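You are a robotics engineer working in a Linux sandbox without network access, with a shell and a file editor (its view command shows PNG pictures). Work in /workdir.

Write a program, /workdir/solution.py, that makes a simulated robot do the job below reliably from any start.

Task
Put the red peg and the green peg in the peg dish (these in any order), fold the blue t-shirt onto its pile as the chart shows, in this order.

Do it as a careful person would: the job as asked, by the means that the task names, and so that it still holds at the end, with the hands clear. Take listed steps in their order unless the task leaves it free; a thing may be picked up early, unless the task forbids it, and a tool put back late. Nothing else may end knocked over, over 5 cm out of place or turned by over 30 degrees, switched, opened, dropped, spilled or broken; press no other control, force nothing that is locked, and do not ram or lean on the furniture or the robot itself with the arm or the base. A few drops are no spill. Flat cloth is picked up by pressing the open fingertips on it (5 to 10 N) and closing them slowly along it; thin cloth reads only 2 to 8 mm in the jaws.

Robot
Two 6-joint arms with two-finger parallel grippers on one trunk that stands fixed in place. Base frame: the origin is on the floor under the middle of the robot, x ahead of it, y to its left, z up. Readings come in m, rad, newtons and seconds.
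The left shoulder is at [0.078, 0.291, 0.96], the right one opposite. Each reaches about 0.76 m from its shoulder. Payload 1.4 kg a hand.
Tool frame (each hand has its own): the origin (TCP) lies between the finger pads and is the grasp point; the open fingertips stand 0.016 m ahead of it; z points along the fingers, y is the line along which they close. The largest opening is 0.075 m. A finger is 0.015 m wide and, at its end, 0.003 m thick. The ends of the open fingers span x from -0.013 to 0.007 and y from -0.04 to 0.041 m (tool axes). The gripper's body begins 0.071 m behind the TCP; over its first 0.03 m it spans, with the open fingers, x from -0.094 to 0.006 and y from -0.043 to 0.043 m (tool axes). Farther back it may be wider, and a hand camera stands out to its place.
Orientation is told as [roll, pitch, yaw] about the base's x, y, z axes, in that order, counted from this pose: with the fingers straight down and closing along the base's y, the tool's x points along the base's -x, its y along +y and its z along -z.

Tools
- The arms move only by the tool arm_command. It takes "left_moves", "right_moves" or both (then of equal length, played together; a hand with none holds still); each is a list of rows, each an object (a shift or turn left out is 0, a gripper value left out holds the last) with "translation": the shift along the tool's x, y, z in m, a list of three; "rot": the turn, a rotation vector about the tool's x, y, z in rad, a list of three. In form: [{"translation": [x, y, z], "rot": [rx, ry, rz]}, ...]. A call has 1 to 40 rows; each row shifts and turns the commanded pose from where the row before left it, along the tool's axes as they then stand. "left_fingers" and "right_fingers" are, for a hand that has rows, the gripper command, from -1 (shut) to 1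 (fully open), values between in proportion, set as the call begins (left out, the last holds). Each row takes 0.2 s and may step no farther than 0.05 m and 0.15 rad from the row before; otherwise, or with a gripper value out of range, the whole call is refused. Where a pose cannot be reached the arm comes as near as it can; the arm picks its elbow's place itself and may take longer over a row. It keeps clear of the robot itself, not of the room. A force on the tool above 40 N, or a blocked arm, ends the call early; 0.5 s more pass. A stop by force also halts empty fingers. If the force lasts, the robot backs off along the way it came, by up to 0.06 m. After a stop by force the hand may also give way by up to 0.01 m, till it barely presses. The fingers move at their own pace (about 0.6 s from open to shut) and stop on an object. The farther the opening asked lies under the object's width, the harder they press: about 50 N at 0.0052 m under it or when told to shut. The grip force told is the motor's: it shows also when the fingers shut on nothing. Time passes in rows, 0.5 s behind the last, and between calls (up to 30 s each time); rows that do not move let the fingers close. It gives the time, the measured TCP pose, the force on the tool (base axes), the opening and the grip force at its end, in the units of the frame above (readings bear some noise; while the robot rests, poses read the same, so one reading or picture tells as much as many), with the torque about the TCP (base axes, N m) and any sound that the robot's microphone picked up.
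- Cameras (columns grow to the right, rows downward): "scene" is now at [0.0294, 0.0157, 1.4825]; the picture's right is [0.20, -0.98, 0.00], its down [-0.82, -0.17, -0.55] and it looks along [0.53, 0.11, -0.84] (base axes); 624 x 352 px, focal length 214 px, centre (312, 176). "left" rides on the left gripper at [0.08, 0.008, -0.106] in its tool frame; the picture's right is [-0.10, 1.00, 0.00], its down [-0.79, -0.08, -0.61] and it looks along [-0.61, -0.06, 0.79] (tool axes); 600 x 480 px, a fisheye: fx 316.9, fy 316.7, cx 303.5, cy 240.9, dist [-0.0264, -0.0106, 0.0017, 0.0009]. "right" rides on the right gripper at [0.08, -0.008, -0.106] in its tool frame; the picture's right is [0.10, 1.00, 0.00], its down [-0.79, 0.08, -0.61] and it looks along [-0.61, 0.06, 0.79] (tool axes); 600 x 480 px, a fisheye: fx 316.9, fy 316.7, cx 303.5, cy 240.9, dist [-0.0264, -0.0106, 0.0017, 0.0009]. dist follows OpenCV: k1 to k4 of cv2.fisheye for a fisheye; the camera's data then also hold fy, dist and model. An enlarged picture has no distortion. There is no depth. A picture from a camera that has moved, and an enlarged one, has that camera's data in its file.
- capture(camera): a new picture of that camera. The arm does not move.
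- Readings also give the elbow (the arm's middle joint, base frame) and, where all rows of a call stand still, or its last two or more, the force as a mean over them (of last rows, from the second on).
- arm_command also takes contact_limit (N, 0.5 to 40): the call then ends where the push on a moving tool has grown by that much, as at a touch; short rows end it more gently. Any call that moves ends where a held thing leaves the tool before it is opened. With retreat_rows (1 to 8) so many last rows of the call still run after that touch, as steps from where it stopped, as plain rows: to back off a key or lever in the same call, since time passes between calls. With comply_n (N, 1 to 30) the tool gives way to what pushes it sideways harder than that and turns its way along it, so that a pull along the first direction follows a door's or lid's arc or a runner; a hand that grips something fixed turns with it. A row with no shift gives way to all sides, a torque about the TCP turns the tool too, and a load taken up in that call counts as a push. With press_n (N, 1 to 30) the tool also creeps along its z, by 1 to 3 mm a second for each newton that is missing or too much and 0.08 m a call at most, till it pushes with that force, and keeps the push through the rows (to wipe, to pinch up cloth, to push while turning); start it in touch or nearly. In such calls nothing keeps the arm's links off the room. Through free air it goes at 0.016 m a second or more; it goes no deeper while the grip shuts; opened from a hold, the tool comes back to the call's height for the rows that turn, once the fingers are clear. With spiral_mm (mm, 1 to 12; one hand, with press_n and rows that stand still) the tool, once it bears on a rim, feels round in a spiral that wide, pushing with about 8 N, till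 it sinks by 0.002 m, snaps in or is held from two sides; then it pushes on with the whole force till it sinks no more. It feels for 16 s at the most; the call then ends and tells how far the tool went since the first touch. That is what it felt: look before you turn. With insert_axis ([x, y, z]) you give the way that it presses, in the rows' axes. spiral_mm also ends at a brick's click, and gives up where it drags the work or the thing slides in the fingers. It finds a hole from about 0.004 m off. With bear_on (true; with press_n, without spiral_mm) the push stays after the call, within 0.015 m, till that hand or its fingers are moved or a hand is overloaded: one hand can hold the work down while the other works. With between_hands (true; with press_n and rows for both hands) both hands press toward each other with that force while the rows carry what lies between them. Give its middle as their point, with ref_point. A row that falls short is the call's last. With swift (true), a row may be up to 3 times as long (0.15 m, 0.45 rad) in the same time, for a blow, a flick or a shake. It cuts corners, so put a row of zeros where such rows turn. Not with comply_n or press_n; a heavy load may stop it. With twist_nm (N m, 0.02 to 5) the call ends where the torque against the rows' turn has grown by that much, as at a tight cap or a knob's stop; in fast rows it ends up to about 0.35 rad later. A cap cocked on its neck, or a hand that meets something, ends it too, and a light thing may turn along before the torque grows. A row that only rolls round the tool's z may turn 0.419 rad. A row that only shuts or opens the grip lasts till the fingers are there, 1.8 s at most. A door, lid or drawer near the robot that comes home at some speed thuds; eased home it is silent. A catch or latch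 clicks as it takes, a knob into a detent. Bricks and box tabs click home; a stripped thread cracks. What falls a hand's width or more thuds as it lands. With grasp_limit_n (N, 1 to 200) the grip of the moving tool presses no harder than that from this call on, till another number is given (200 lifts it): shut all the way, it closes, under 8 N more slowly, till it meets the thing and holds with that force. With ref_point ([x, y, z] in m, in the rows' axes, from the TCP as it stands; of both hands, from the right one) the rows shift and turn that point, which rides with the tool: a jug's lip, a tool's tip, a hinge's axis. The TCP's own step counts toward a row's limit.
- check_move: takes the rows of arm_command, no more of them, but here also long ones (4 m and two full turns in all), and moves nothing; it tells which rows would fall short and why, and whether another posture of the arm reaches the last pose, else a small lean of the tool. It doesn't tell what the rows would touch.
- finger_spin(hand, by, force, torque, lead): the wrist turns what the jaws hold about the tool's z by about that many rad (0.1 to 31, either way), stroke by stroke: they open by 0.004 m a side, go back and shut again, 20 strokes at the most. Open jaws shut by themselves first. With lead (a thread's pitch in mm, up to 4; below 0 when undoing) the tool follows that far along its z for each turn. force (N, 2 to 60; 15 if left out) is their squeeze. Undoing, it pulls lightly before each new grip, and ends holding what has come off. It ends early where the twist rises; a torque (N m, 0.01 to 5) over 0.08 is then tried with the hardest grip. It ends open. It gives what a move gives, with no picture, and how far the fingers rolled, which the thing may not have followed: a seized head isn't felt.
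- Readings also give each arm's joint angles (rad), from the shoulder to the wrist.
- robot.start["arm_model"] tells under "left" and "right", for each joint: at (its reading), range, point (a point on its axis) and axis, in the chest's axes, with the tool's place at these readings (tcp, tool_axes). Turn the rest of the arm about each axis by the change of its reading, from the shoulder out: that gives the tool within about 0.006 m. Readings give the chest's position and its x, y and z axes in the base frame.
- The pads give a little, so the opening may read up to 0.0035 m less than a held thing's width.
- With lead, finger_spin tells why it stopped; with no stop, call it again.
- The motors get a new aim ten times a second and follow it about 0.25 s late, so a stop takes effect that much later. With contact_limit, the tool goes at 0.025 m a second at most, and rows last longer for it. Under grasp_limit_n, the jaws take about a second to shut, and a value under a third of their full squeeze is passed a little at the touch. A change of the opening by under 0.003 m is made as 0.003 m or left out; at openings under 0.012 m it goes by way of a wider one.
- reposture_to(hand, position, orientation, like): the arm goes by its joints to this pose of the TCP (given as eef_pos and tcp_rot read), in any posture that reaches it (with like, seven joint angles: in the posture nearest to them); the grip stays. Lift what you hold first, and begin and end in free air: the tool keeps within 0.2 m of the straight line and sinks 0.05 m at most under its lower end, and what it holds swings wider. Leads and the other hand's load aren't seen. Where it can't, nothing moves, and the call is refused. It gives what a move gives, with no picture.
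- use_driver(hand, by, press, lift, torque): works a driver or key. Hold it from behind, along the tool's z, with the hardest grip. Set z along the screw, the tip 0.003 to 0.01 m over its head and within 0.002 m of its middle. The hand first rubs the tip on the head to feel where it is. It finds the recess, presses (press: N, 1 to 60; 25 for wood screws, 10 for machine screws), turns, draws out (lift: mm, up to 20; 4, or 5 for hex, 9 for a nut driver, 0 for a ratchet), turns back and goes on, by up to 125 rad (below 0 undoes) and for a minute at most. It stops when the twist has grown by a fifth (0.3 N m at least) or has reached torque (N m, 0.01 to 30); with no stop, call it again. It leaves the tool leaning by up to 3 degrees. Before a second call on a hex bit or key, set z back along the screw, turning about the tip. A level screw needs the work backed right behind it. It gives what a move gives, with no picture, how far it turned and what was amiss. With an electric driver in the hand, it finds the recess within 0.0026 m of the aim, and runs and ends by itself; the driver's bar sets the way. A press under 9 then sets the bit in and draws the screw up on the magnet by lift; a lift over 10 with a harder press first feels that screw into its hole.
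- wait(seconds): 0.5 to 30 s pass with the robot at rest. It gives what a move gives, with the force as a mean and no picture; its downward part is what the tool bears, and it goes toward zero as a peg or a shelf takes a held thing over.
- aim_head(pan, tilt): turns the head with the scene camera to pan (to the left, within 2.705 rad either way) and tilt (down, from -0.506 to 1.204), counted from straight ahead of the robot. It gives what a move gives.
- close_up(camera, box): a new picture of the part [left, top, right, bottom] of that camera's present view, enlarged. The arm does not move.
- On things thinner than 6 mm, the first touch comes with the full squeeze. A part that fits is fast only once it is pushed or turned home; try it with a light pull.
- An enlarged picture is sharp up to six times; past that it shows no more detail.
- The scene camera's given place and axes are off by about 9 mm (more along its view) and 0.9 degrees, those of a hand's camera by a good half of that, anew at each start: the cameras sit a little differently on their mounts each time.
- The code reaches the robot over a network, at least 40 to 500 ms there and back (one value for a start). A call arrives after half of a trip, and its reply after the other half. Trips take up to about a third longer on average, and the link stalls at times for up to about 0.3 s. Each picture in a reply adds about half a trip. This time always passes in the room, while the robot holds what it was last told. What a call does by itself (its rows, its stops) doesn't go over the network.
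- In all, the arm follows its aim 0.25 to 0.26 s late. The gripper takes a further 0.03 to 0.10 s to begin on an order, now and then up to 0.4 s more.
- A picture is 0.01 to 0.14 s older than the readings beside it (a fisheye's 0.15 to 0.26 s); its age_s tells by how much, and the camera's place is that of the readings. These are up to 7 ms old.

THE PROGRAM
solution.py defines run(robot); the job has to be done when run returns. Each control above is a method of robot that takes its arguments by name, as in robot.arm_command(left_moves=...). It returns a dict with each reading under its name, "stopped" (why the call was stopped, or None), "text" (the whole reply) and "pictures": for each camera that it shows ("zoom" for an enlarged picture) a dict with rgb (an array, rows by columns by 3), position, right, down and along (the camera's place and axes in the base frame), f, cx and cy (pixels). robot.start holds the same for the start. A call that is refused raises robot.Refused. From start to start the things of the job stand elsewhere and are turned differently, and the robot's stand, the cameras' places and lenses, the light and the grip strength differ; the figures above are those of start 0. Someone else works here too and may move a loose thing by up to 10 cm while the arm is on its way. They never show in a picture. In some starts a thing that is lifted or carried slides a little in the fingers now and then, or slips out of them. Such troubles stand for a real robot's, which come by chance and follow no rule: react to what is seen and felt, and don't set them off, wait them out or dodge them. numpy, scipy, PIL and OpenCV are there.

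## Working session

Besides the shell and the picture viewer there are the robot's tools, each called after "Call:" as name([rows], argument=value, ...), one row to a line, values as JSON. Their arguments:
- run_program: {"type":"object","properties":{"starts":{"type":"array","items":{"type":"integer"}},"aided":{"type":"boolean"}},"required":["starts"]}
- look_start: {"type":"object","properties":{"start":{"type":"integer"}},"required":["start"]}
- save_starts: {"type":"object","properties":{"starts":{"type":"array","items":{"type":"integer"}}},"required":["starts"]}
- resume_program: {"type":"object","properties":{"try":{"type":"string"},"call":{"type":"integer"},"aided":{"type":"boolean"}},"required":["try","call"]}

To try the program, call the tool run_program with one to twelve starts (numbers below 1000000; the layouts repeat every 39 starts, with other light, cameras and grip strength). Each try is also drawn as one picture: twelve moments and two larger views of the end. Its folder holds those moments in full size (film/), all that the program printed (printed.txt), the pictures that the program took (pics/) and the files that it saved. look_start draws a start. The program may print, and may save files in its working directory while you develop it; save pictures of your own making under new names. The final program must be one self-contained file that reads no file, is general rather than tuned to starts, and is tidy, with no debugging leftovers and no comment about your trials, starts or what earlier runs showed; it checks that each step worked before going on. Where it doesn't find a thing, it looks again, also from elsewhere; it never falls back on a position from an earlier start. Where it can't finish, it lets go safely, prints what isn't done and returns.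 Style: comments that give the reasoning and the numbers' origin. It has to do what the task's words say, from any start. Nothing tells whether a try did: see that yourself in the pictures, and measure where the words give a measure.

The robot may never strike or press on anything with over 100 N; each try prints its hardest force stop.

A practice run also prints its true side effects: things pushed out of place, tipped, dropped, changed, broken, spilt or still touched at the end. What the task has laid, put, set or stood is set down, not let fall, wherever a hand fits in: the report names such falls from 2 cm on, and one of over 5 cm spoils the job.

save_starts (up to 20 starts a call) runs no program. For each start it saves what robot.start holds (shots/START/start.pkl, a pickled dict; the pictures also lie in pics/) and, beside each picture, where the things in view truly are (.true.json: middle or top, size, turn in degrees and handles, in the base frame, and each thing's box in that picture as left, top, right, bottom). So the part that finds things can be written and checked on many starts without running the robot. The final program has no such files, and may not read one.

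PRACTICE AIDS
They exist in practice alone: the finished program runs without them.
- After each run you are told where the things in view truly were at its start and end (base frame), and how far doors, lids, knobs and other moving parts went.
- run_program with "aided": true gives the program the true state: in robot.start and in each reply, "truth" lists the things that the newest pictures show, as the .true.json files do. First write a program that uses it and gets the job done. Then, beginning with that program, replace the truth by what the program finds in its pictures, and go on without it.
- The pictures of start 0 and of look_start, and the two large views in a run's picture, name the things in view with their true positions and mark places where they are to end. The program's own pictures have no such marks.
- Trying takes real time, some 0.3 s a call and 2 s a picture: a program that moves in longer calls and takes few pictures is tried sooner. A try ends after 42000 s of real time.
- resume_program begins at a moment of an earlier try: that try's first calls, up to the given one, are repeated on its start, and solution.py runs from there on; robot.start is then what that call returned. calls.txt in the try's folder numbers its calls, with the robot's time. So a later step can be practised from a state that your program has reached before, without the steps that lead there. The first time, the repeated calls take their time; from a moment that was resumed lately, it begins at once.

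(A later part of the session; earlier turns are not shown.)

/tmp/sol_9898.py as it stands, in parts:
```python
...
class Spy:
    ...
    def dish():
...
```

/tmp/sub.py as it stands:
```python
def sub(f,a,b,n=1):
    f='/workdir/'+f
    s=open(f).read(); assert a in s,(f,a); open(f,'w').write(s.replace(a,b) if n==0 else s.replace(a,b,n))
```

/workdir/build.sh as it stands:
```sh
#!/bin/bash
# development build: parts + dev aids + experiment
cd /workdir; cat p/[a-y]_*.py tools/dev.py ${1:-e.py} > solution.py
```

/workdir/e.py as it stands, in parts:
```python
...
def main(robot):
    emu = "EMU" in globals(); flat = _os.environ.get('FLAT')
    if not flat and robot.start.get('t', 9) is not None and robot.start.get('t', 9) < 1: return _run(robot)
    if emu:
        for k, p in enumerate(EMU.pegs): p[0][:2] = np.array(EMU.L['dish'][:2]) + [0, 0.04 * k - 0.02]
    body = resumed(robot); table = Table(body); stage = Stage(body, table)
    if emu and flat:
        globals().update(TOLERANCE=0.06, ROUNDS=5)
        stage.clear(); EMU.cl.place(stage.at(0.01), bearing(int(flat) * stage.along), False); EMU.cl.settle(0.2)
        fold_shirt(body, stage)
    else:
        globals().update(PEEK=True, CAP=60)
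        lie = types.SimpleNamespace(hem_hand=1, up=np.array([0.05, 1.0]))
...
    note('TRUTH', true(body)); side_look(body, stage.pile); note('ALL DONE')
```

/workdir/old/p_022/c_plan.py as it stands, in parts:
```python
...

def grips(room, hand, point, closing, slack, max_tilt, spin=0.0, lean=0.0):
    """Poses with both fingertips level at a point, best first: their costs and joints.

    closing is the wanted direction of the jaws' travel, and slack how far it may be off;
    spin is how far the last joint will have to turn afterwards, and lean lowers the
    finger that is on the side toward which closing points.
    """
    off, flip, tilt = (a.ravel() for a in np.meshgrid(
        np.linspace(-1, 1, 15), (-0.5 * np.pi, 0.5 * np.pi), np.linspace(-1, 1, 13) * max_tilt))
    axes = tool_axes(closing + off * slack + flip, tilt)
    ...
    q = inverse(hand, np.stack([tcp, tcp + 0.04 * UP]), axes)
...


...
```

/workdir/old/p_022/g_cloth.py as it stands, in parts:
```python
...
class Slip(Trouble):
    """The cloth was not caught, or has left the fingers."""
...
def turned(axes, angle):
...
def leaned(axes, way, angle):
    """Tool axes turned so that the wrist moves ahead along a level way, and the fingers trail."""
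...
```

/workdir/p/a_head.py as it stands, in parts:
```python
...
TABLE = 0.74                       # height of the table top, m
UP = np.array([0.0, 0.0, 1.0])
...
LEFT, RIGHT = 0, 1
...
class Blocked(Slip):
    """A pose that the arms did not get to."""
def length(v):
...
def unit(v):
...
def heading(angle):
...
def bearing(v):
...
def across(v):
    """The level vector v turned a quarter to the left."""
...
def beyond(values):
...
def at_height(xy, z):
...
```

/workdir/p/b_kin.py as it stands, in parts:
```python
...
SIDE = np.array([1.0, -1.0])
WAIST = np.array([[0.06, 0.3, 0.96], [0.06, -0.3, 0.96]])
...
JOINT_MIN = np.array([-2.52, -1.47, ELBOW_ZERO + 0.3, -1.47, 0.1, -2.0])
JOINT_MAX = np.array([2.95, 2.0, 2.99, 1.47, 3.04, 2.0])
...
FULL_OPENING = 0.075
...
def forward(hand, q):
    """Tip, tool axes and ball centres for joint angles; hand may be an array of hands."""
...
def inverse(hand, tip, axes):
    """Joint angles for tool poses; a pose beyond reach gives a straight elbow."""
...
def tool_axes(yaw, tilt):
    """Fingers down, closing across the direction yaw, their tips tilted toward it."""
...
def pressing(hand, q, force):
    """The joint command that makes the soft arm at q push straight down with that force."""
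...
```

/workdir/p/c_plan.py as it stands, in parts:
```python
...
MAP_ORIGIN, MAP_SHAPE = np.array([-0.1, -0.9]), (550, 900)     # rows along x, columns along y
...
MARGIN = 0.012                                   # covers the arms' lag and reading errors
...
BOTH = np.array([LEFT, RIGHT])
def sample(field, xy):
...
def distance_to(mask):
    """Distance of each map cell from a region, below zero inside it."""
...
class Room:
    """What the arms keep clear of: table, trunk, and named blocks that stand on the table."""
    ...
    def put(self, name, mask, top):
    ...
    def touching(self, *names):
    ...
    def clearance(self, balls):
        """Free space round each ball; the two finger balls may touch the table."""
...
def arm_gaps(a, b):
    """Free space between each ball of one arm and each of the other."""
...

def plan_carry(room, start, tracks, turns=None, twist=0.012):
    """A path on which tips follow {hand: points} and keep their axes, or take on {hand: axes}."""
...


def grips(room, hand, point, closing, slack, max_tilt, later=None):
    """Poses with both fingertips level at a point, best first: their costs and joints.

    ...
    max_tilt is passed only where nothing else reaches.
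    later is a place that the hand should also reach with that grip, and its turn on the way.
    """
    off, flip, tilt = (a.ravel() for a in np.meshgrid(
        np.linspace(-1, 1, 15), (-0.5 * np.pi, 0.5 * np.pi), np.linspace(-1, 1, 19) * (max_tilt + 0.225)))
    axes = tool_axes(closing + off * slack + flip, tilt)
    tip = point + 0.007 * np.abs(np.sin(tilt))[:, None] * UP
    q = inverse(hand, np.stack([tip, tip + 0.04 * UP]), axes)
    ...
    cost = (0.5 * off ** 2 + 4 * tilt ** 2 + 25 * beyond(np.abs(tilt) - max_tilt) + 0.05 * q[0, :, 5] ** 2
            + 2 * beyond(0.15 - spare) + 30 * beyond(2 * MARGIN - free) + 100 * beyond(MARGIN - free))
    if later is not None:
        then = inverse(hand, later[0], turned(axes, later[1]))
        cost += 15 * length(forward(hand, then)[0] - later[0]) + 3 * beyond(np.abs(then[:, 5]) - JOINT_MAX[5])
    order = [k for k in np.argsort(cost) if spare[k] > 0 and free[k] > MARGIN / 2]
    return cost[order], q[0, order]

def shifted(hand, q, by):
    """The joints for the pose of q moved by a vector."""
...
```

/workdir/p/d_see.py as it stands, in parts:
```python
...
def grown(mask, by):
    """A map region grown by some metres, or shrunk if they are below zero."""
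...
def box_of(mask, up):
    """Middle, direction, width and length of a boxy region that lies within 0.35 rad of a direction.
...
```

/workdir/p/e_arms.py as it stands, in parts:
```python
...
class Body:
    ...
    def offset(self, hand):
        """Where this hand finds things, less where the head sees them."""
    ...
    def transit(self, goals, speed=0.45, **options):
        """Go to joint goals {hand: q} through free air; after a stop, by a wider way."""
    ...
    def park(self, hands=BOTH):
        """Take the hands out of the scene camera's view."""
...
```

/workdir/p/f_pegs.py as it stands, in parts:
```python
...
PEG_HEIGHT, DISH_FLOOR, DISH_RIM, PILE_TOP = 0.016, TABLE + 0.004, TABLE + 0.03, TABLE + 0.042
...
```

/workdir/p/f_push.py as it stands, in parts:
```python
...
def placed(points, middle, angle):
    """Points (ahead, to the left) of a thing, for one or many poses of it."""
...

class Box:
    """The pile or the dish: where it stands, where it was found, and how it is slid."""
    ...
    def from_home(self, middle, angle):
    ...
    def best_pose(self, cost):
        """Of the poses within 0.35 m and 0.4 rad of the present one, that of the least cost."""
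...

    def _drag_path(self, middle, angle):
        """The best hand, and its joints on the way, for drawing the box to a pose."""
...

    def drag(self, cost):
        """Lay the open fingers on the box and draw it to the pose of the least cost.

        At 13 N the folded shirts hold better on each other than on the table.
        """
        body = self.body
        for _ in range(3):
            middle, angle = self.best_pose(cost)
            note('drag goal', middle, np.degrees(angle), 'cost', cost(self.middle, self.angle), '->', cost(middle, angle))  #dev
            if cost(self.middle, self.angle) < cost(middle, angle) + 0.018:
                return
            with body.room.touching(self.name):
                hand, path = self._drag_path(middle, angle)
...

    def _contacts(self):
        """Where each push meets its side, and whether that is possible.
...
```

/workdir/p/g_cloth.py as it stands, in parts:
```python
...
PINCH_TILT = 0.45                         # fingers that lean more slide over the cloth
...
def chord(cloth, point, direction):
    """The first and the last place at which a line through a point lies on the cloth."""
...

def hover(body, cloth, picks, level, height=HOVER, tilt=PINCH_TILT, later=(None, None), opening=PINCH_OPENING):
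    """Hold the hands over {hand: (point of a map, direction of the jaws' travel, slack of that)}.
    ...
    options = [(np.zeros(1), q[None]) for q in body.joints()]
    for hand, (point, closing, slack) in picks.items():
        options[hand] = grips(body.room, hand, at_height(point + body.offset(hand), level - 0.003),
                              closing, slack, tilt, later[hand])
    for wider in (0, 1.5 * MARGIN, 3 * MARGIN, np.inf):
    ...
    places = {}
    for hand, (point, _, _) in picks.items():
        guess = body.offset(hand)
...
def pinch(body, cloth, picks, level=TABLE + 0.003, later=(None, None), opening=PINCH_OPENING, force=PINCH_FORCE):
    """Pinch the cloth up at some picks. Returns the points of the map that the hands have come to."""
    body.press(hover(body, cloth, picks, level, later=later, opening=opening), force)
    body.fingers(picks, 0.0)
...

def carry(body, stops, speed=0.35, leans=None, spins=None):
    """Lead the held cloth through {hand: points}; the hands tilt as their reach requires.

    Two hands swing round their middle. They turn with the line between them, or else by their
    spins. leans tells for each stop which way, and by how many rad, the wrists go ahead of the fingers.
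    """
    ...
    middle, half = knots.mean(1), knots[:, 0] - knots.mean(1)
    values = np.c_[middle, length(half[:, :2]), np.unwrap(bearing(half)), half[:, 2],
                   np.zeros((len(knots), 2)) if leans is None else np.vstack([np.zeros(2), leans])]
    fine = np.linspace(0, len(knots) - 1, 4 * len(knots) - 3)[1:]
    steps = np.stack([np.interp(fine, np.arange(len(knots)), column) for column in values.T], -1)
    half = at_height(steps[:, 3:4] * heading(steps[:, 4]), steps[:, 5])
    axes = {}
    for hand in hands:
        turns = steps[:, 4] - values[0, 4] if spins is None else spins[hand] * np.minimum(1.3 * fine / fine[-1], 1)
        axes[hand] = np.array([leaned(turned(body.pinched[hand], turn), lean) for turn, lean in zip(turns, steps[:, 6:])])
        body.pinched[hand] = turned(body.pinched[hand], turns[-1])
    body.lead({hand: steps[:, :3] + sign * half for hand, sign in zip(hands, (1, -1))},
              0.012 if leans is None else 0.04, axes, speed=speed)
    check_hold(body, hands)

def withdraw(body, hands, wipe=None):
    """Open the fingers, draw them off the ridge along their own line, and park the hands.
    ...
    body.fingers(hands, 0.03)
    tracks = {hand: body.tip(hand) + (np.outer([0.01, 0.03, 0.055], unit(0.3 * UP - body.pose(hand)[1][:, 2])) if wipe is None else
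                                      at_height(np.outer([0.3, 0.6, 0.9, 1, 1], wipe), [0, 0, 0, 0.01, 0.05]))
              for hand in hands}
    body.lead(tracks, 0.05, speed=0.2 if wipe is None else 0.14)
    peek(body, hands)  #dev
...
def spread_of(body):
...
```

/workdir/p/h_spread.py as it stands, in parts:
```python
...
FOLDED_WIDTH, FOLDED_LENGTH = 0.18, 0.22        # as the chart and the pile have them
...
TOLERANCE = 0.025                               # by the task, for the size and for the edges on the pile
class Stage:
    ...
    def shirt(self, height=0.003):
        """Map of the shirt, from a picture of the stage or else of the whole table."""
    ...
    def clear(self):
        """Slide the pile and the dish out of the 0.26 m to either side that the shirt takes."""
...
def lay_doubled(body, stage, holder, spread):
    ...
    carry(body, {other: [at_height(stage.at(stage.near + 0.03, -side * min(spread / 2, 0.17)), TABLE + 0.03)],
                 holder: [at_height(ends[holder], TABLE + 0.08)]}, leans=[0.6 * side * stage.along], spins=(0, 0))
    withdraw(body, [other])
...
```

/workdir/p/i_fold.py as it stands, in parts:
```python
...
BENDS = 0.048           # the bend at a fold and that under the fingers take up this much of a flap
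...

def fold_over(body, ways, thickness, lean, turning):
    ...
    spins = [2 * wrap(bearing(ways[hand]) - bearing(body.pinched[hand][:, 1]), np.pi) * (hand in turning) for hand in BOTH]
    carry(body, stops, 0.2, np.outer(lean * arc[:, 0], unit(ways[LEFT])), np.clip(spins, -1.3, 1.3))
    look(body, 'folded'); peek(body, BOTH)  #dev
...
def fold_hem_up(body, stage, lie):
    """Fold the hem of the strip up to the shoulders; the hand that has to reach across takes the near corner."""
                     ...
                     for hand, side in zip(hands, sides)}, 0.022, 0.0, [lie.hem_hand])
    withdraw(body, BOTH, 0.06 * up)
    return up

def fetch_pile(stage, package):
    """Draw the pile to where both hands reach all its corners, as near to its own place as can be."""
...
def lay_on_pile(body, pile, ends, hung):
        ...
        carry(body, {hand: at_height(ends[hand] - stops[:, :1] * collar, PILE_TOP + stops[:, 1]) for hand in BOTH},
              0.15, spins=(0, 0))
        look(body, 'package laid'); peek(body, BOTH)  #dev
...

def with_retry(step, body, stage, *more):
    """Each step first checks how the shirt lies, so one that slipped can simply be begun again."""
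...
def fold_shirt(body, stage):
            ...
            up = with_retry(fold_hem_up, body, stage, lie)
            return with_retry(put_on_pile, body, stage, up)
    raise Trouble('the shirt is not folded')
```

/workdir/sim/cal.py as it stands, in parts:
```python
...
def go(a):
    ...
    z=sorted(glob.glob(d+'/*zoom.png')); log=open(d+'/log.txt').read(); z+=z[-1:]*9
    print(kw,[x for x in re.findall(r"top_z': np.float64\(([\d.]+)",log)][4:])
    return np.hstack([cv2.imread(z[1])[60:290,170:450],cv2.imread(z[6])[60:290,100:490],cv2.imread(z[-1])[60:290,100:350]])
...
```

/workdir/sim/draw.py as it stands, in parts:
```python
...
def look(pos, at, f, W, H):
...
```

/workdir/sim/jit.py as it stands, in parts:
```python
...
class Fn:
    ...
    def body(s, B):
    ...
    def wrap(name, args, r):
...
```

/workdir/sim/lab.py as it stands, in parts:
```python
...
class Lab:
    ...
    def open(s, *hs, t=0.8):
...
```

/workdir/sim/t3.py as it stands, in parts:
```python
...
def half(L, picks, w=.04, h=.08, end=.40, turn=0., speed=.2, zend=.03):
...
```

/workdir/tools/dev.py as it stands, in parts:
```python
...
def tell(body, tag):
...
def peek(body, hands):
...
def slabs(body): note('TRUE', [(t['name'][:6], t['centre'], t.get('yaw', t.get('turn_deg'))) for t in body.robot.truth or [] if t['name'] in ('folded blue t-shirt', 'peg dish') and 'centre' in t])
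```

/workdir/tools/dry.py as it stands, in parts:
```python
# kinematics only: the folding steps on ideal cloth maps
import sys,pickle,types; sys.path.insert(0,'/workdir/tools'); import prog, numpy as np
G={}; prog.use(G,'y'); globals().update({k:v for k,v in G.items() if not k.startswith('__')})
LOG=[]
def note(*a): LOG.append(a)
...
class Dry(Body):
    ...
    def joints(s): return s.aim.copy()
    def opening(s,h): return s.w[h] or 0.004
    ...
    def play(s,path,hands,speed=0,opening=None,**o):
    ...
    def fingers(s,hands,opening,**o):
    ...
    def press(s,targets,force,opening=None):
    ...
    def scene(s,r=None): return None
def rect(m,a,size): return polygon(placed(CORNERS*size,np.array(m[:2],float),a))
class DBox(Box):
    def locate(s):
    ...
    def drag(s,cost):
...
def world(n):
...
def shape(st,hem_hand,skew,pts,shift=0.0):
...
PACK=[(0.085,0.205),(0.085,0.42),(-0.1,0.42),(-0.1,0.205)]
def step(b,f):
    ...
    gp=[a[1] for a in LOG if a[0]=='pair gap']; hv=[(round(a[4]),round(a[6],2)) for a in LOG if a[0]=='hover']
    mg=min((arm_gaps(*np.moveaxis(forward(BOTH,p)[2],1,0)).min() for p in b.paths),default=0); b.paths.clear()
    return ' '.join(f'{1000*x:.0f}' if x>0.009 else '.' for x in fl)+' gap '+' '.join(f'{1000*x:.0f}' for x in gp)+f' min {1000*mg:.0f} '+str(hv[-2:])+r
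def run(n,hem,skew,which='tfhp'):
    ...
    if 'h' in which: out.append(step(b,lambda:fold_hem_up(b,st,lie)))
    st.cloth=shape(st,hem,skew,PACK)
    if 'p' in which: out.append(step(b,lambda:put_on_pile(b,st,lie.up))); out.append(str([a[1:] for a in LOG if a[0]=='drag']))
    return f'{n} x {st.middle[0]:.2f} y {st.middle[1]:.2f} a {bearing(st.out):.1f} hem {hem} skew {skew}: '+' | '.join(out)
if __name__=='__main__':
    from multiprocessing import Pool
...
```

```bash
cd /workdir; cp -r p /tmp/p_031; PYTHONPATH=/tmp python - <<'E'
from sub import sub
# --- planning: a spin that the wrist must have room for
sub('p/c_plan.py',"def grips(room, hand, point, closing, slack, max_tilt, later=None):","def grips(room, hand, point, closing, slack, max_tilt, spin=0.0):")
sub('p/c_plan.py',"    later is a place that the hand should also reach with that grip, and its turn on the way.\n","    The wrist keeps room for a later spin about the upright.\n")
sub('p/c_plan.py','''+ 100 * beyond(MARGIN - free))
    if later is not None:
        then = inverse(hand, later[0], turned(axes, later[1]))
        cost += 15 * length(forward(hand, then)[0] - later[0]) + 3 * beyond(np.abs(then[:, 5]) - JOINT_MAX[5])
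''','''+ 100 * beyond(MARGIN - free)
            + 10 * beyond(np.abs(q[0, :, 5] + SIDE[hand] * spin) - JOINT_MAX[5]))
''')
sub('p/g_cloth.py',"later=(None, None)","spins=(0, 0)",0)
sub('p/g_cloth.py',"later[hand]","spins[hand]")
sub('p/g_cloth.py',"later=later","spins=spins")
# --- drag as a free function
s=open('p/f_push.py').read()
a=s.index("    def _drag_path"); b=s.index("    def _contacts")
s=s[:a]+'''    def drag(self, cost):
        """Draw the box to the pose of the least cost. At 13 N the folded shirts hold better on each other than on the table."""
        for _ in range(3):
            middle, angle = self.best_pose(cost)
            note('drag goal', middle, np.degrees(angle), 'cost', cost(self.middle, self.angle), '->', cost(middle, angle))  #dev
            if cost(self.middle, self.angle) < cost(middle, angle) + 0.018:
                return
            with self.body.room.touching(self.name):
                self.middle, self.angle = draw(self.body, (self.middle, self.angle), (middle, angle), self.top, 13.0), angle
            self.locate()

'''+s[b:]
a=s.index("class Box:")
s=s[:a]+'''def drawing_path(body, start, goal, top):
    """The best hand, and its joints on the way, for drawing a flat thing from one middle and angle to another."""
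    shares, best = np.linspace(0, 1, 7), (np.inf, None)
    turns = shares * wrap(goal[1] - start[1])
    tracks = placed(np.array([[0, 0], [-0.03, 0], [-0.06, 0], [0.04, 0]]),
                    start[0] + np.outer(shares, goal[0] - start[0]), start[1] + turns)
    for hand, k in itertools.product(BOTH, range(tracks.shape[1])):
        track = at_height(tracks[:, k] + body.offset(hand), top)
        costs, poses = grips(body.room, hand, track[0], start[1] + np.pi / 2, np.pi / 2, 0.5, turns[-1])
        axes = forward(hand, poses)[1]
        path = inverse(hand, track[:, None], np.array([turned(axes, turn) for turn in turns]))
        costs += (0.15 * k + 10 * beyond(np.maximum(JOINT_MIN - path, path - JOINT_MAX)).max((0, 2))
                  + 100 * beyond(MARGIN - body.room.clearance(forward(hand, path)[2])).max((0, 2)))
        if costs.size and costs.min() < best[0]:
            best = (costs.min(), (hand, path[:, np.argmin(costs)]))
    if best[1] is None:
        raise Blocked('a thing that has to be slid is out of reach')
    note('drag hand', best[1][0], 'cost', best[0])  #dev
    return best[1]


def draw(body, start, goal, top, force):
    """Lay the open fingers on a flat thing and draw it over the table. Returns where its middle has got to."""
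    hand, path = drawing_path(body, start, goal, top)
    tips = forward(hand, path)[0]
    body.transit({hand: shifted(hand, path[0], 0.06 * UP)}, opening=FULL_OPENING)
    body.press({hand: tips[0]}, force)
    # The soft arm trails a dragging command by some 0.002 m for each newton, so that reaches farther.
    error, lead = body.tip(hand) - tips[0], at_height(0.002 * force * unit((tips[-1] - tips[0])[:2]), 0.0)
    rows = np.tile(body.joints(), (len(path), 1, 1))
    rows[1:, hand] = [pressing(hand, shifted(hand, q, error + lead), force) for q in path[1:]]
    body.play(rows, [hand], 0.1)
    note('drag short', tips[-1] + error - body.tip(hand))  #dev
    middle = goal[0] + (body.tip(hand) - error - tips[-1])[:2]
    body.lead({hand: [body.tip(hand) + 0.06 * UP]})
    body.park()
    return middle


'''+s[a:]
open('p/f_push.py','w').write(s)
# --- carry: leans for each hand
sub('p/g_cloth.py','''    values = np.c_[middle, length(half[:, :2]), np.unwrap(bearing(half)), half[:, 2],
                   np.zeros((len(knots), 2)) if leans is None else np.vstack([np.zeros(2), leans])]
    fine = np.linspace(0, len(knots) - 1, 4 * len(knots) - 3)[1:]
    steps = np.stack([np.interp(fine, np.arange(len(knots)), column) for column in values.T], -1)
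    half''','''    values = np.c_[middle, length(half[:, :2]), np.unwrap(bearing(half)), half[:, 2]]
    steps = finer(values)
    half''')
sub('p/g_cloth.py','''        turns = steps[:, 4] - values[0, 4] if spins is None else spins[hand] * np.minimum(1.3 * fine / fine[-1], 1)
        axes[hand] = np.array([leaned(turned(body.pinched[hand], turn), lean) for turn, lean in zip(turns, steps[:, 6:])])
''','''        turns = steps[:, 4:] * [1, 0, 0][:1] - values[0, 4]
        turns = np.c_[steps[:, 4] - values[0, 4], np.zeros((len(steps), 2))] if wrists is None else finer(np.vstack([np.zeros(3), wrists[hand]]))
        axes[hand] = np.array([leaned(turned(body.pinched[hand], turn[0]), turn[1:]) for turn in turns])
''')
sub('p/g_cloth.py',"        turns = steps[:, 4:] * [1, 0, 0][:1] - values[0, 4]\n","")
sub('p/g_cloth.py',"turned(body.pinched[hand], turns[-1])","turned(body.pinched[hand], turns[-1, 0])")
sub('p/g_cloth.py',"0.012 if leans is None else 0.04","0.012 if wrists is None else 0.04")
sub('p/g_cloth.py','''def carry(body, stops, speed=0.35, leans=None, spins=None):''','''def finer(knots):
    """Four even steps from each row of a table to the next."""
    steps = np.linspace(0, len(knots) - 1, 4 * len(knots) - 3)[1:]
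    return np.stack([np.interp(steps, np.arange(len(knots)), column) for column in knots.T], -1)


def carry(body, stops, speed=0.35, wrists=None):''')
sub('p/g_cloth.py','''They turn with the line between them, or else by their
    spins. leans tells for each stop which way, and by how many rad, the wrists go ahead of the fingers.''','''They turn with the line between them, unless wrists
    tells for each hand and stop its spin about the upright and the vector by which it leans, in rad.''')
sub('p/h_spread.py',"leans=[0.6 * side * stage.along], spins=(0, 0))","wrists=[[np.r_[0, 0.6 * side * stage.along]]] * 2)")
sub('p/i_fold.py',"    carry(body, stops, 0.2, np.outer(lean * arc[:, 0], unit(ways[LEFT])), np.clip(spins, -1.3, 1.3))",
"    carry(body, stops, 0.2, [np.c_[np.minimum(np.arange(1, 7) / 4.6, 1) * spin, np.outer(lean * arc[:, 0], unit(ways[LEFT]))]\n                             for spin in np.clip(spins, -1.3, 1.3)])")
sub('p/g_cloth.py','''def withdraw(body, hands, wipe=None):''','''def withdraw(body, hands, wipes=None):''')
sub('p/g_cloth.py',"if wipe is None else\n","if wipes is None else\n")
sub('p/g_cloth.py',"1, 1], wipe), [0, 0, 0","1, 1], wipes[hand]), [0, 0, 0")
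sub('p/g_cloth.py',"0.2 if wipe is None else","0.2 if wipes is None else")
sub('p/i_fold.py',"withdraw(body, BOTH, 0.06 * up)","withdraw(body, BOTH, [0.06 * up] * 2)")
s=open('p/i_fold.py').read()
a=s.index('def fetch_pile'); b=s.index('def with_retry')
s=s[:a]+'''def turn_round(body, stage, up):
    """Slide the folded shirt round, a little to the left, till its collar points at the robot."""
    middle, up, wide, long = box_of(stage.shirt(0.012), up)
    note('package', middle, np.degrees(bearing(up)), 'size', wide, long)  #dev
    if abs(wide - FOLDED_WIDTH) > TOLERANCE or abs(long - FOLDED_LENGTH) > 1.5 * TOLERANCE:
        raise Slip('the hem is not folded up neatly')
    draw(body, (middle, bearing(-up)), (stage.middle + 0.01 * stage.out + 0.06 * stage.along, bearing(stage.out)), TABLE + 0.003, 8.0)


def fetch_pile(stage, package):
    """Draw the pile to where both hands reach all its corners, as near to its own place as can be."""
    pile, free = stage.pile, np.minimum(distance_to(package | stage.dish.map | stage.table.chart), stage.table.depth + 0.05)

    def cost(middle, angle):
        gap = sample(free, placed(pile.border[::4], middle, angle)).min(-1)
        total = (0.05 * pile.from_home(middle, angle) + beyond(middle[..., 0] - pile.home[0][0] - 0.02)
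                 + 0.3 * beyond(np.abs(wrap(angle - bearing(stage.out))) - 0.15) + beyond(0.07 - gap) + 3 * beyond(0.012 - gap))
        for hand in BOTH:
            far, near = np.moveaxis(placed(np.array([[0.11, 0.075], [-0.11, 0.075]]) * [1, SIDE[hand]], middle, angle), -2, 0)
            total += 0.5 * beyond(length(far - WAIST[hand, :2]) - 0.58) + beyond(0.28 - near[..., 0])
        return total

    pile.beside = package
    pile.locate()
    pile.drag(cost)
    pile.beside = np.zeros(MAP_SHAPE, bool)


def put_on_pile(body, stage):
    """Take the folded shirt by its sides, with shoulders and hem together, and turn it over onto the pile."""
    pile = stage.pile
    cloth = stage.shirt(0.012)
    middle, down, wide, long = box_of(cloth, stage.out)
    note('package', middle, np.degrees(bearing(down)), 'size', wide, long)  #dev
    fetch_pile(stage, cloth)
    collar, cloth = heading(pile.angle), cloth | pile.map
    spots = placed(np.outer(SIDE, [0, 0.072]) + [0.085, 0], pile.middle, pile.angle)
    with body.room.touching('pile'):
        hover(body, cloth, {hand: (spots[hand], pile.angle + 0.9 * SIDE[hand], 0.5) for hand in BOTH}, PILE_TOP - 0.012, 0.05, 0.85)
    shifts = [offsets[-1] for offsets in body.offsets]
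    sides = chord(grown(cloth, 0.004), middle - (long / 2 - 0.04) * down, -across(down))
    picks = {hand: (sides[hand] - 0.008 * down - SIDE[hand] * SIDE_INSET * across(down), bearing(down) - SLANT * SIDE[hand], 0.25) for hand in BOTH}
    points = pinch(body, cloth, picks, TABLE + 0.012, 2 * SLANT * SIDE, DEEP_OPENING, DEEP_FORCE)
    note('fold reads', body.opening(LEFT), body.opening(RIGHT), 'points', points)  #dev
    hung = long / 2 + (middle - (points[LEFT] + points[RIGHT]) / 2) @ down - 0.012
    spread, turn = spread_of(body) + 0.016, wrap(pile.angle - bearing(down))
    start, end = (body.tip(LEFT) + body.tip(RIGHT))[:2] / 2, pile.middle + (shifts[LEFT] + shifts[RIGHT]) / 2 + (hung - long / 2) * collar
    # Each stop is the place between the hands, their height, how far the shirt has turned over, and the wrists' lean.
    stops = np.array([[*start + 0.02 * down, TABLE + 0.07, 0.12, 0.45],
                      [*start + 0.09 * down, TABLE + hung - 0.01, 0.3, 0.85],
                      [*(start + 0.15 * down), PILE_TOP + hung + 0.03, 0.5, 1.0],
                      [*end - (hung + 0.015) * collar, PILE_TOP + hung + 0.03, 0.55, 1.0],
                      [*end - (hung + 0.015) * collar, PILE_TOP + hung + 0.008, 0.55, 1.0],
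                      [*end - (hung - 0.01) * collar, PILE_TOP + hung - 0.014, 0.6, 1.0],
                      [*end - (0.45 * hung + 0.008) * collar, PILE_TOP + 0.68 * hung, 0.75, 1.0],
                      [*end - (0.12 * hung + 0.008) * collar, PILE_TOP + 0.3 * hung, 0.92, 1.0],
                      [*end, PILE_TOP + 0.015, 1.0, 1.0]])
    ways = bearing(down) + turn * (np.arange(len(stops)) > 2)
    tracks, wrists = {}, []
    for hand in BOTH:
        slant = np.abs(wrap(bearing(body.pinched[hand][:, 1]) - bearing(down), np.pi))
        tracks[hand] = at_height(stops[:, :2] + SIDE[hand] * spread / 2 * across(heading(ways)), stops[:, 2])
        outward = heading(ways + SIDE[hand] * (np.pi / 2 + (np.pi / 2 - slant) * (1 - 2 * stops[:, 3])))
        wrists.append(np.c_[ways - bearing(down) + 2 * slant * SIDE[hand] * stops[:, 3], stops[:, 4:] * outward])
    note('hung', hung, 'spread', spread, 'end', end)  #dev
    with body.room.touching('pile'):
        carry(body, {hand: track[:4] for hand, track in tracks.items()}, 0.2, [wrist[:4] for wrist in wrists])
        look(body, 'package hung'); peek(body, BOTH)  #dev
        carry(body, {hand: track[4:] for hand, track in tracks.items()}, 0.15, [wrist[4:] - [wrist[3, 0], 0, 0] for wrist in wrists], [wrist[3, 1:] for wrist in wrists])
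        look(body, 'package laid'); peek(body, BOTH)  #dev
        withdraw(body, BOTH, 0.05 * np.outer(SIDE, across(collar)) + 0.015 * collar)
    pile.top = PILE_TOP + 0.025
    body.room.put('pile', pile.map, pile.top)
    body.scene(pile.middle + 0.17 * heading(np.arange(8) * np.pi / 4)); tell(body, 'ON PILE'); note('pile was', pile.middle, np.degrees(pile.angle)); slabs(body)  #dev


'''+s[b:]
s=s.replace("HEM_SHORT = 0.014\nSHOULDER_INSET, DEEP_OPENING, DEEP_FORCE = 0.028, 0.062, 8.0","HEM_SHORT = -0.006\nSIDE_INSET, DEEP_OPENING, DEEP_FORCE, SLANT = 0.014, 0.05, 8.0, 1.15")
s=s.replace("            return with_retry(put_on_pile, body, stage, up)","            turn_round(body, stage, up)\n            return with_retry(put_on_pile, body, stage)")
open('p/i_fold.py','w').write(s)
sub('p/g_cloth.py',"speed=0.35, wrists=None):","speed=0.35, wrists=None, leans=np.zeros((2, 2))):")
sub('p/g_cloth.py',"np.vstack([np.zeros(3), wrists[hand]])","np.vstack([np.r_[0, leans[hand]], wrists[hand]])")
sub('e.py',"        with_retry(put_on_pile, body, stage, fold_hem_up(body, stage, lie))","        turn_round(body, stage, fold_hem_up(body, stage, lie)); with_retry(put_on_pile, body, stage)")
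sub('tools/dry.py',"    st.cloth=shape(st,hem,skew,PACK)\n    if 'p' in which: out.append(step(b,lambda:put_on_pile(b,st,lie.up)))","    st.cloth=shape(st,hem,skew,PACK)\n    if 'r' in which: out.append(step(b,lambda:turn_round(b,st,lie.up))); out.append(str([a[1:] for a in LOG if a[0]=='drag hand']))\n    st.cloth=rect(st.middle+0.01*st.out+0.06*st.along,bearing(st.out),np.array([0.215,0.19]))\n    if 'p' in which: out.append(step(b,lambda:put_on_pile(b,st)))")
sub('tools/dry.py',"b.paths.clear()","b.last=list(b.paths); b.paths.clear()")
E
./build.sh; python tools/dry.py rp "(0.07,)" 25 4 11 14 2>&1 | sed 's/np.float64//g' | cut -c1-300
cat > /tmp/fl3.py <<'E'
import sys; sys.path.insert(0,'/workdir/tools'); from dry import *
np.set_printoptions(precision=2,suppress=True,linewidth=200)
b,st=world(int(sys.argv[1])); st.cloth=rect(st.middle+0.01*st.out+0.06*st.along,bearing(st.out),np.array([0.215,0.19]))
pc=G['plan_carry']; W=[]
def spy(room,start,tracks,turns=None,twist=0.012):
    r=pc(room,start,tracks,turns,twist); W.append((tracks,turns,r[0])); return r
G['plan_carry']=spy
print(step(b,lambda:put_on_pile(b,st)))
for tracks,turns,path in W:
    if turns is None: continue
    for h in BOTH:
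        tip,ax,balls=forward(h,path[1:,h]); err=Rotation.from_matrix(np.swapaxes(turns[h],1,2)@ax).as_rotvec()
        print('hand',h); print(np.c_[path[1:,h],err,1000*length(tip-tracks[h]),tip][3::4])
E
python /tmp/fl3.py 25
```

```text
25 x 0.38 y -0.01 a -0.0 hem 0 skew 0.07: . . . . gap  min 316 [] | [(np.int64(1), 'cost', (0.03742882821792931))] | . gap 41 min 50 [(42, (0.6)), (127, (0.12))]the cloth is out of reach | [(array([ 0.399, -0.223]), (6.999999999999997), 0.025877790221571745)]
25 x 0.38 y -0.01 a -0.0 hem 1 skew -0.07: . . . . gap  min 328 [] | [(np.int64(0), 'cost', (0.03330407560738652))] | . gap 41 min 50 [(42, (0.6)), (127, (0.12))]the cloth is out of reach | [(array([ 0.399, -0.223]), (6.999999999999997), 0.025877790221571745)]
4 x 0.39 y 0.00 a -0.0 hem 0 skew 0.07: . . . . gap  min 318 [] | [(np.int64(1), 'cost', (0.039972279009102815))] | . gap 26 min 38 [(50, (0.6)), (135, (0.0))]the cloth is out of reach | [(array([ 0.421, -0.206]), (6.188733853924696), 0.03373707243289199)]
4 x 0.39 y 0.00 a -0.0 hem 1 skew -0.07: . . . . gap  min 349 [] | [(np.int64(0), 'cost', (0.03989870183714467))] | . gap 26 min 38 [(50, (0.6)), (135, (0.0))]the cloth is out of reach | [(array([ 0.421, -0.206]), (6.188733853924696), 0.03373707243289199)]
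11 x 0.38 y 0.00 a -0.0 hem 0 skew 0.07: . . . . gap  min 311 [] | [(np.int64(1), 'cost', (0.03954889172354097))] | . gap 24 min 30 [(35, (0.48)), (120, (0.12))]the cloth is out of reach | [(array([ 0.391, -0.194]), (-0.18873385392468817), 0.018195723709475465)]
11 x 0.38 y 0.00 a -0.0 hem 1 skew -0.07: . . . . gap  min 342 [] | [(np.int64(0), 'cost', (0.038222988943903524))] | . gap 24 min 30 [(35, (0.48)), (120, (0.12))]the cloth is out of reach | [(array([ 0.391, -0.194]), (-0.18873385392468817), 0.018195723709475465)]
14 x 0.38 y 0.00 a -0.0 hem 0 skew 0.07: . . . . gap  min 311 [] | [(np.int64(1), 'cost', (0.03954889172354097))] | . gap 24 min 30 [(35, (0.48)), (120, (0.12))]the cloth is out of reach | [(array([ 0.391, -0.198]), (-0.5408440973835485), 0.030126143864440708)]
14 x 0.38 y 0.00 a -0.0 hem 1 skew -0.07: . . . . gap  min 342 [] | [(np.int64(0), 'cost', (0.03795718396375036))] | . gap 24 min 30 [(35, (0.48)), (120, (0.12))]the cloth is out of reach | [(array([ 0.391, -0.198]), (-0.5408440973835485), 0.030126143864440708)]
. gap 41 min 50 [(42, np.float64(0.6)), (127, np.float64(0.12))]the cloth is out of reach
```

```bash
cd /workdir; cat > /tmp/fl4.py <<'E'
import sys; sys.path.insert(0,'/workdir/tools'); from dry import *
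np.set_printoptions(precision=2,suppress=True,linewidth=200)
room=Room()
def rot(v): return Rotation.from_rotvec(v).as_matrix()
for x in (0.31,0.35):
 for y0 in (0.05,):
  for half in (0.08,):
   for g in (0.9,1.15,1.4,1.57):
    for lean in (0,0.2,0.4,0.6,0.8):
     best=None
     for tilt in np.linspace(-0.45,0.45,7):
      qs=[]
      for h in BOTH:
        inward=-g*SIDE[h]; cam=inward+SIDE[h]*np.pi/2
        R=leaned(tool_axes(cam+np.pi,tilt),-lean*heading(inward))
        qs.append(inverse(h,np.array([x,y0+half*SIDE[h],0.746]),R))
      qs=np.array(qs); balls=forward(BOTH,qs)[2]
      sp=np.minimum(qs-JOINT_MIN,JOINT_MAX-qs).min(-1); gap=arm_gaps(balls[0],balls[1]).min(); cl=room.clearance(balls).min()
      sc=min(sp.min()/10,gap-0.01,cl-0.005)
      if best is None or sc>best[0]: best=(sc,tilt,sp,gap,cl,qs[:,3:])
     print(x,y0,half,'g',g,'lean',lean,'score %.3f tilt %.2f'%best[:2],best[2],'gap %.3f cl %.3f'%best[3:5],best[5].ravel())
E
python /tmp/fl4.py
```

```text
0.31 0.05 0.08 g 0.9 lean 0 score -0.003 tilt 0.45 [-0.03  0.23] gap 0.010 cl 0.041 [ 0.71  1.16 -2.03  0.72  1.13 -1.77]
0.31 0.05 0.08 g 0.9 lean 0.2 score 0.003 tilt 0.30 [0.03 0.3 ] gap 0.026 cl 0.040 [ 0.33  1.22 -1.97  0.33  1.25 -1.7 ]
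0.31 0.05 0.08 g 0.9 lean 0.4 score 0.011 tilt 0.15 [0.11 0.39] gap 0.024 cl 0.025 [-0.11  1.3  -1.89 -0.07  1.41 -1.61]
0.31 0.05 0.08 g 0.9 lean 0.6 score 0.009 tilt 0.15 [0.09 0.39] gap 0.048 cl 0.018 [-0.53  1.22 -1.91 -0.48  1.4  -1.61]
0.31 0.05 0.08 g 0.9 lean 0.8 score -0.015 tilt 0.30 [-0.09  0.27] gap 0.125 cl -0.010 [-0.79  0.9  -2.09 -0.91  1.15 -1.7 ]
0.31 0.05 0.08 g 1.15 lean 0 score -0.018 tilt 0.30 [-0.18  0.06] gap 0.007 cl 0.041 [ 0.68  1.32 -2.18  0.75  1.29 -1.94]
0.31 0.05 0.08 g 1.15 lean 0.2 score -0.004 tilt -0.00 [-0.04  0.2 ] gap 0.013 cl 0.025 [ 0.14  1.48 -2.04  0.25  1.53 -1.8 ]
0.31 0.05 0.08 g 1.15 lean 0.4 score 0.001 tilt -0.15 [0.03 0.28] gap 0.028 cl 0.006 [-0.34  1.54 -1.97 -0.17  1.65 -1.72]
0.31 0.05 0.08 g 1.15 lean 0.6 score -0.012 tilt -0.15 [0.01 0.28] gap 0.033 cl -0.007 [-0.78  1.43 -1.99 -0.58  1.61 -1.72]
0.31 0.05 0.08 g 1.15 lean 0.8 score -0.029 tilt -0.00 [-0.13  0.2 ] gap 0.104 cl -0.024 [-1.04  1.07 -2.13 -0.97  1.34 -1.8 ]
0.31 0.05 0.08 g 1.4 lean 0 score -0.034 tilt 0.15 [-0.34 -0.11] gap -0.010 cl 0.040 [ 0.57  1.46 -2.34  0.69  1.44 -2.11]
0.31 0.05 0.08 g 1.4 lean 0.2 score -0.016 tilt -0.30 [-0.16  0.07] gap 0.014 cl -0.002 [-0.22  1.71 -2.16  0.    1.78 -1.93]
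0.31 0.05 0.08 g 1.4 lean 0.4 score -0.020 tilt -0.30 [-0.2   0.06] gap 0.033 cl -0.007 [-0.56  1.56 -2.2  -0.35  1.7  -1.94]
0.31 0.05 0.08 g 1.4 lean 0.6 score -0.021 tilt -0.30 [-0.21  0.06] gap 0.065 cl -0.014 [-0.98  1.39 -2.21 -0.74  1.6  -1.94]
0.31 0.05 0.08 g 1.4 lean 0.8 score -0.037 tilt -0.15 [-0.37 -0.  ] gap 0.131 cl -0.028 [-1.03  1.   -2.37 -1.02  1.28 -2.  ]
0.31 0.05 0.08 g 1.57 lean 0 score -0.034 tilt -0.30 [-0.33 -0.11] gap -0.024 cl 0.002 [-0.01  1.79 -2.33  0.22  1.83 -2.11]
0.31 0.05 0.08 g 1.57 lean 0.2 score -0.032 tilt -0.45 [-0.32 -0.08] gap 0.041 cl -0.021 [-0.53  1.77 -2.32 -0.24  1.87 -2.08]
0.31 0.05 0.08 g 1.57 lean 0.4 score -0.034 tilt -0.45 [-0.34 -0.08] gap 0.061 cl -0.021 [-0.88  1.59 -2.34 -0.58  1.76 -2.08]
0.31 0.05 0.08 g 1.57 lean 0.6 score -0.036 tilt -0.45 [-0.34 -0.06] gap 0.086 cl -0.031 [-1.29  1.39 -2.34 -0.95  1.64 -2.06]
0.31 0.05 0.08 g 1.57 lean 0.8 score -0.047 tilt -0.30 [-0.47 -0.11] gap 0.138 cl -0.038 [-1.2   0.99 -2.47 -1.15  1.29 -2.11]
0.35 0.05 0.08 g 0.9 lean 0 score -0.009 tilt 0.45 [-0.09  0.16] gap 0.010 cl 0.041 [ 0.82  1.17 -2.09  0.84  1.14 -1.84]
0.35 0.05 0.08 g 0.9 lean 0.2 score -0.004 tilt 0.30 [-0.04  0.22] gap 0.026 cl 0.040 [ 0.42  1.21 -2.04  0.43  1.24 -1.78]
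0.35 0.05 0.08 g 0.9 lean 0.4 score 0.003 tilt 0.15 [0.03 0.3 ] gap 0.024 cl 0.035 [-0.03  1.28 -1.97  0.01  1.37 -1.7 ]
0.35 0.05 0.08 g 0.9 lean 0.6 score 0.006 tilt -0.00 [0.13 0.39] gap 0.016 cl 0.024 [-0.56  1.37 -1.87 -0.44  1.54 -1.61]
0.35 0.05 0.08 g 0.9 lean 0.8 score -0.001 tilt 0.15 [0.01 0.31] gap 0.089 cl 0.004 [-0.87  1.06 -1.99 -0.85  1.3  -1.69]
0.35 0.05 0.08 g 1.15 lean 0 score -0.019 tilt 0.15 [-0.16  0.06] gap -0.009 cl 0.040 [ 0.62  1.45 -2.16  0.73  1.43 -1.94]
0.35 0.05 0.08 g 1.15 lean 0.2 score -0.010 tilt -0.15 [-0.04  0.19] gap 0.000 cl 0.031 [ 0.06  1.61 -2.04  0.22  1.67 -1.81]
0.35 0.05 0.08 g 1.15 lean 0.4 score -0.003 tilt -0.30 [0.02 0.25] gap 0.007 cl 0.021 [-0.43  1.68 -1.98 -0.2   1.79 -1.75]
0.35 0.05 0.08 g 1.15 lean 0.6 score -0.008 tilt -0.15 [-0.08  0.18] gap 0.033 cl 0.013 [-0.65  1.37 -2.08 -0.52  1.55 -1.82]
0.35 0.05 0.08 g 1.15 lean 0.8 score -0.021 tilt -0.00 [-0.21  0.11] gap 0.104 cl 0.007 [-0.82  1.02 -2.21 -0.84  1.26 -1.89]
0.35 0.05 0.08 g 1.4 lean 0 score -0.035 tilt -0.00 [-0.35 -0.13] gap -0.019 cl 0.037 [ 0.46  1.57 -2.35  0.61  1.57 -2.13]
0.35 0.05 0.08 g 1.4 lean 0.2 score -0.021 tilt -0.45 [-0.21  0.01] gap 0.008 cl 0.014 [-0.39  1.82 -2.21 -0.11  1.91 -1.99]
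0.35 0.05 0.08 g 1.4 lean 0.4 score -0.022 tilt -0.45 [-0.22  0.02] gap 0.017 cl -0.006 [-0.73  1.67 -2.22 -0.45  1.82 -1.98]
0.35 0.05 0.08 g 1.4 lean 0.6 score -0.031 tilt -0.30 [-0.31 -0.03] gap 0.065 cl -0.001 [-0.81  1.33 -2.31 -0.66  1.53 -2.03]
0.35 0.05 0.08 g 1.4 lean 0.8 score -0.029 tilt -0.30 [-0.28  0.  ] gap 0.100 cl -0.024 [-1.2   1.13 -2.28 -1.07  1.41 -2.  ]
0.35 0.05 0.08 g 1.57 lean 0 score -0.041 tilt -0.45 [-0.41 -0.18] gap -0.017 cl 0.019 [-0.23  1.88 -2.41  0.06  1.95 -2.18]
0.35 0.05 0.08 g 1.57 lean 0.2 score -0.044 tilt -0.45 [-0.44 -0.2 ] gap 0.041 cl 0.013 [-0.48  1.71 -2.44 -0.23  1.83 -2.2 ]
0.35 0.05 0.08 g 1.57 lean 0.4 score -0.045 tilt -0.45 [-0.45 -0.19] gap 0.061 cl -0.003 [-0.75  1.52 -2.45 -0.53  1.69 -2.19]
0.35 0.05 0.08 g 1.57 lean 0.6 score -0.043 tilt -0.45 [-0.43 -0.16] gap 0.086 cl -0.022 [-1.06  1.32 -2.43 -0.87  1.55 -2.16]
0.35 0.05 0.08 g 1.57 lean 0.8 score -0.038 tilt -0.45 [-0.38 -0.1 ] gap 0.115 cl -0.032 [-1.38  1.11 -2.38 -1.23  1.41 -2.1 ]
```

```bash
cd /workdir; PYTHONPATH=/tmp python - <<'E'
from sub import sub
sub('p/c_plan.py',"max_tilt, spin=0.0):","max_tilt, spin=0.0, lean=0.0):")
sub('p/c_plan.py',"    The wrist keeps room for a later spin about the upright.\n","    The wrist keeps room for a later spin about the upright, and leans back from closing by lean.\n")
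sub('p/c_plan.py',"    axes = tool_axes(closing + off * slack + flip, tilt)\n","    axes = leaned(tool_axes(closing + off * slack + flip, tilt), -lean * heading(closing))\n")
sub('p/g_cloth.py',"tilt=PINCH_TILT, spins=(0, 0), opening","tilt=PINCH_TILT, opening")
sub('p/g_cloth.py',"    for hand, (point, closing, slack) in picks.items():\n","    for hand, (point, closing, slack, *more) in picks.items():\n")
sub('p/g_cloth.py',"tilt, spins[hand])","tilt, *more)")
sub('p/g_cloth.py',"(point, _, _) in picks","(point, *_) in picks")
sub('p/g_cloth.py',"0.003, spins=(0, 0), opening","0.003, opening")
sub('p/g_cloth.py',"spins=spins, ","")
sub('p/i_fold.py',"bearing(down) - SLANT * SIDE[hand], 0.25) for hand","bearing(down) - SLANT * SIDE[hand], 0.25, 2 * SLANT * SIDE[hand], 0.2) for hand")
sub('p/i_fold.py',"TABLE + 0.012, 2 * SLANT * SIDE, DEEP","TABLE + 0.012, DEEP")
sub('p/i_fold.py',"8.0, 1.15","8.0, 0.95")
sub('p/i_fold.py',"0.01 * stage.out + 0.06 * stage.along","0.005 * stage.out + 0.015 * stage.along")
sub('p/i_fold.py',"beyond(0.07 - gap)","beyond(0.04 - gap)")
sub('tools/dry.py',"0.01*st.out+0.06*st.along","0.005*st.out+0.015*st.along")
E
sed -i 's/0.01\*st.out+0.06\*st.along/0.005*st.out+0.015*st.along/' /tmp/fl3.py
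./build.sh; python tools/dry.py p "(0.07,)" 25 4 11 14 7 3 5 2>&1 | grep "hem 1" | sed 's/np.float64//g' | cut -c1-300; python /tmp/fl3.py 25
```

```text
25 x 0.38 y -0.01 a -0.0 hem 1 skew -0.07: . gap 41 min 49 [(42, (0.6)), (127, (0.12))]the cloth is out of reach | [(array([ 0.399, -0.233]), (6.999999999999997), 0.029989869371412105)]
4 x 0.39 y 0.00 a -0.0 hem 1 skew -0.07: . gap 41 min 50 [(36, (0.6)), (121, (0.12))]the cloth is out of reach | [(array([ 0.391, -0.206]), (0.4591559026164656), 0.03266792093832124)]
11 x 0.38 y 0.00 a -0.0 hem 1 skew -0.07: . gap 41 min 50 [(41, (0.6)), (126, (0.12))]the cloth is out of reach | [(array([ 0.401, -0.214]), (5.540844097383546), 0.025074103676064233)]
14 x 0.38 y 0.00 a -0.0 hem 1 skew -0.07: . gap 22 min 27 [(40, (0.48)), (125, (0.12))]the cloth is out of reach | [(array([ 0.381, -0.218]), (5.188733853924682), 0.03354996275899049)]
7 x 0.44 y 0.00 a -0.0 hem 1 skew -0.07: . gap 39 min 47 [(53, (0.72)), (134, (0.0))]the cloth is out of reach | [(array([ 0.434, -0.224]), (5.45915590261646), 0.04522570969416661)]
3 x 0.38 y 0.06 a -0.0 hem 1 skew -0.07: . gap 29 min 32 [(42, (0.6)), (127, (0.24))]the cloth is out of reach | [(array([ 0.387, -0.163]), (2.729577951308214), 0.022509079001591072)]
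5 x 0.38 y 0.00 a -0.0 hem 1 skew -0.07: . gap 41 min 50 [(43, (0.6)), (128, (0.12))]the cloth is out of reach | [(array([ 0.403, -0.218]), (7.540844097383523), 0.028390416261377796)]
. gap 41 min 49 [(42, np.float64(0.6)), (127, np.float64(0.12))]the cloth is out of reach
```

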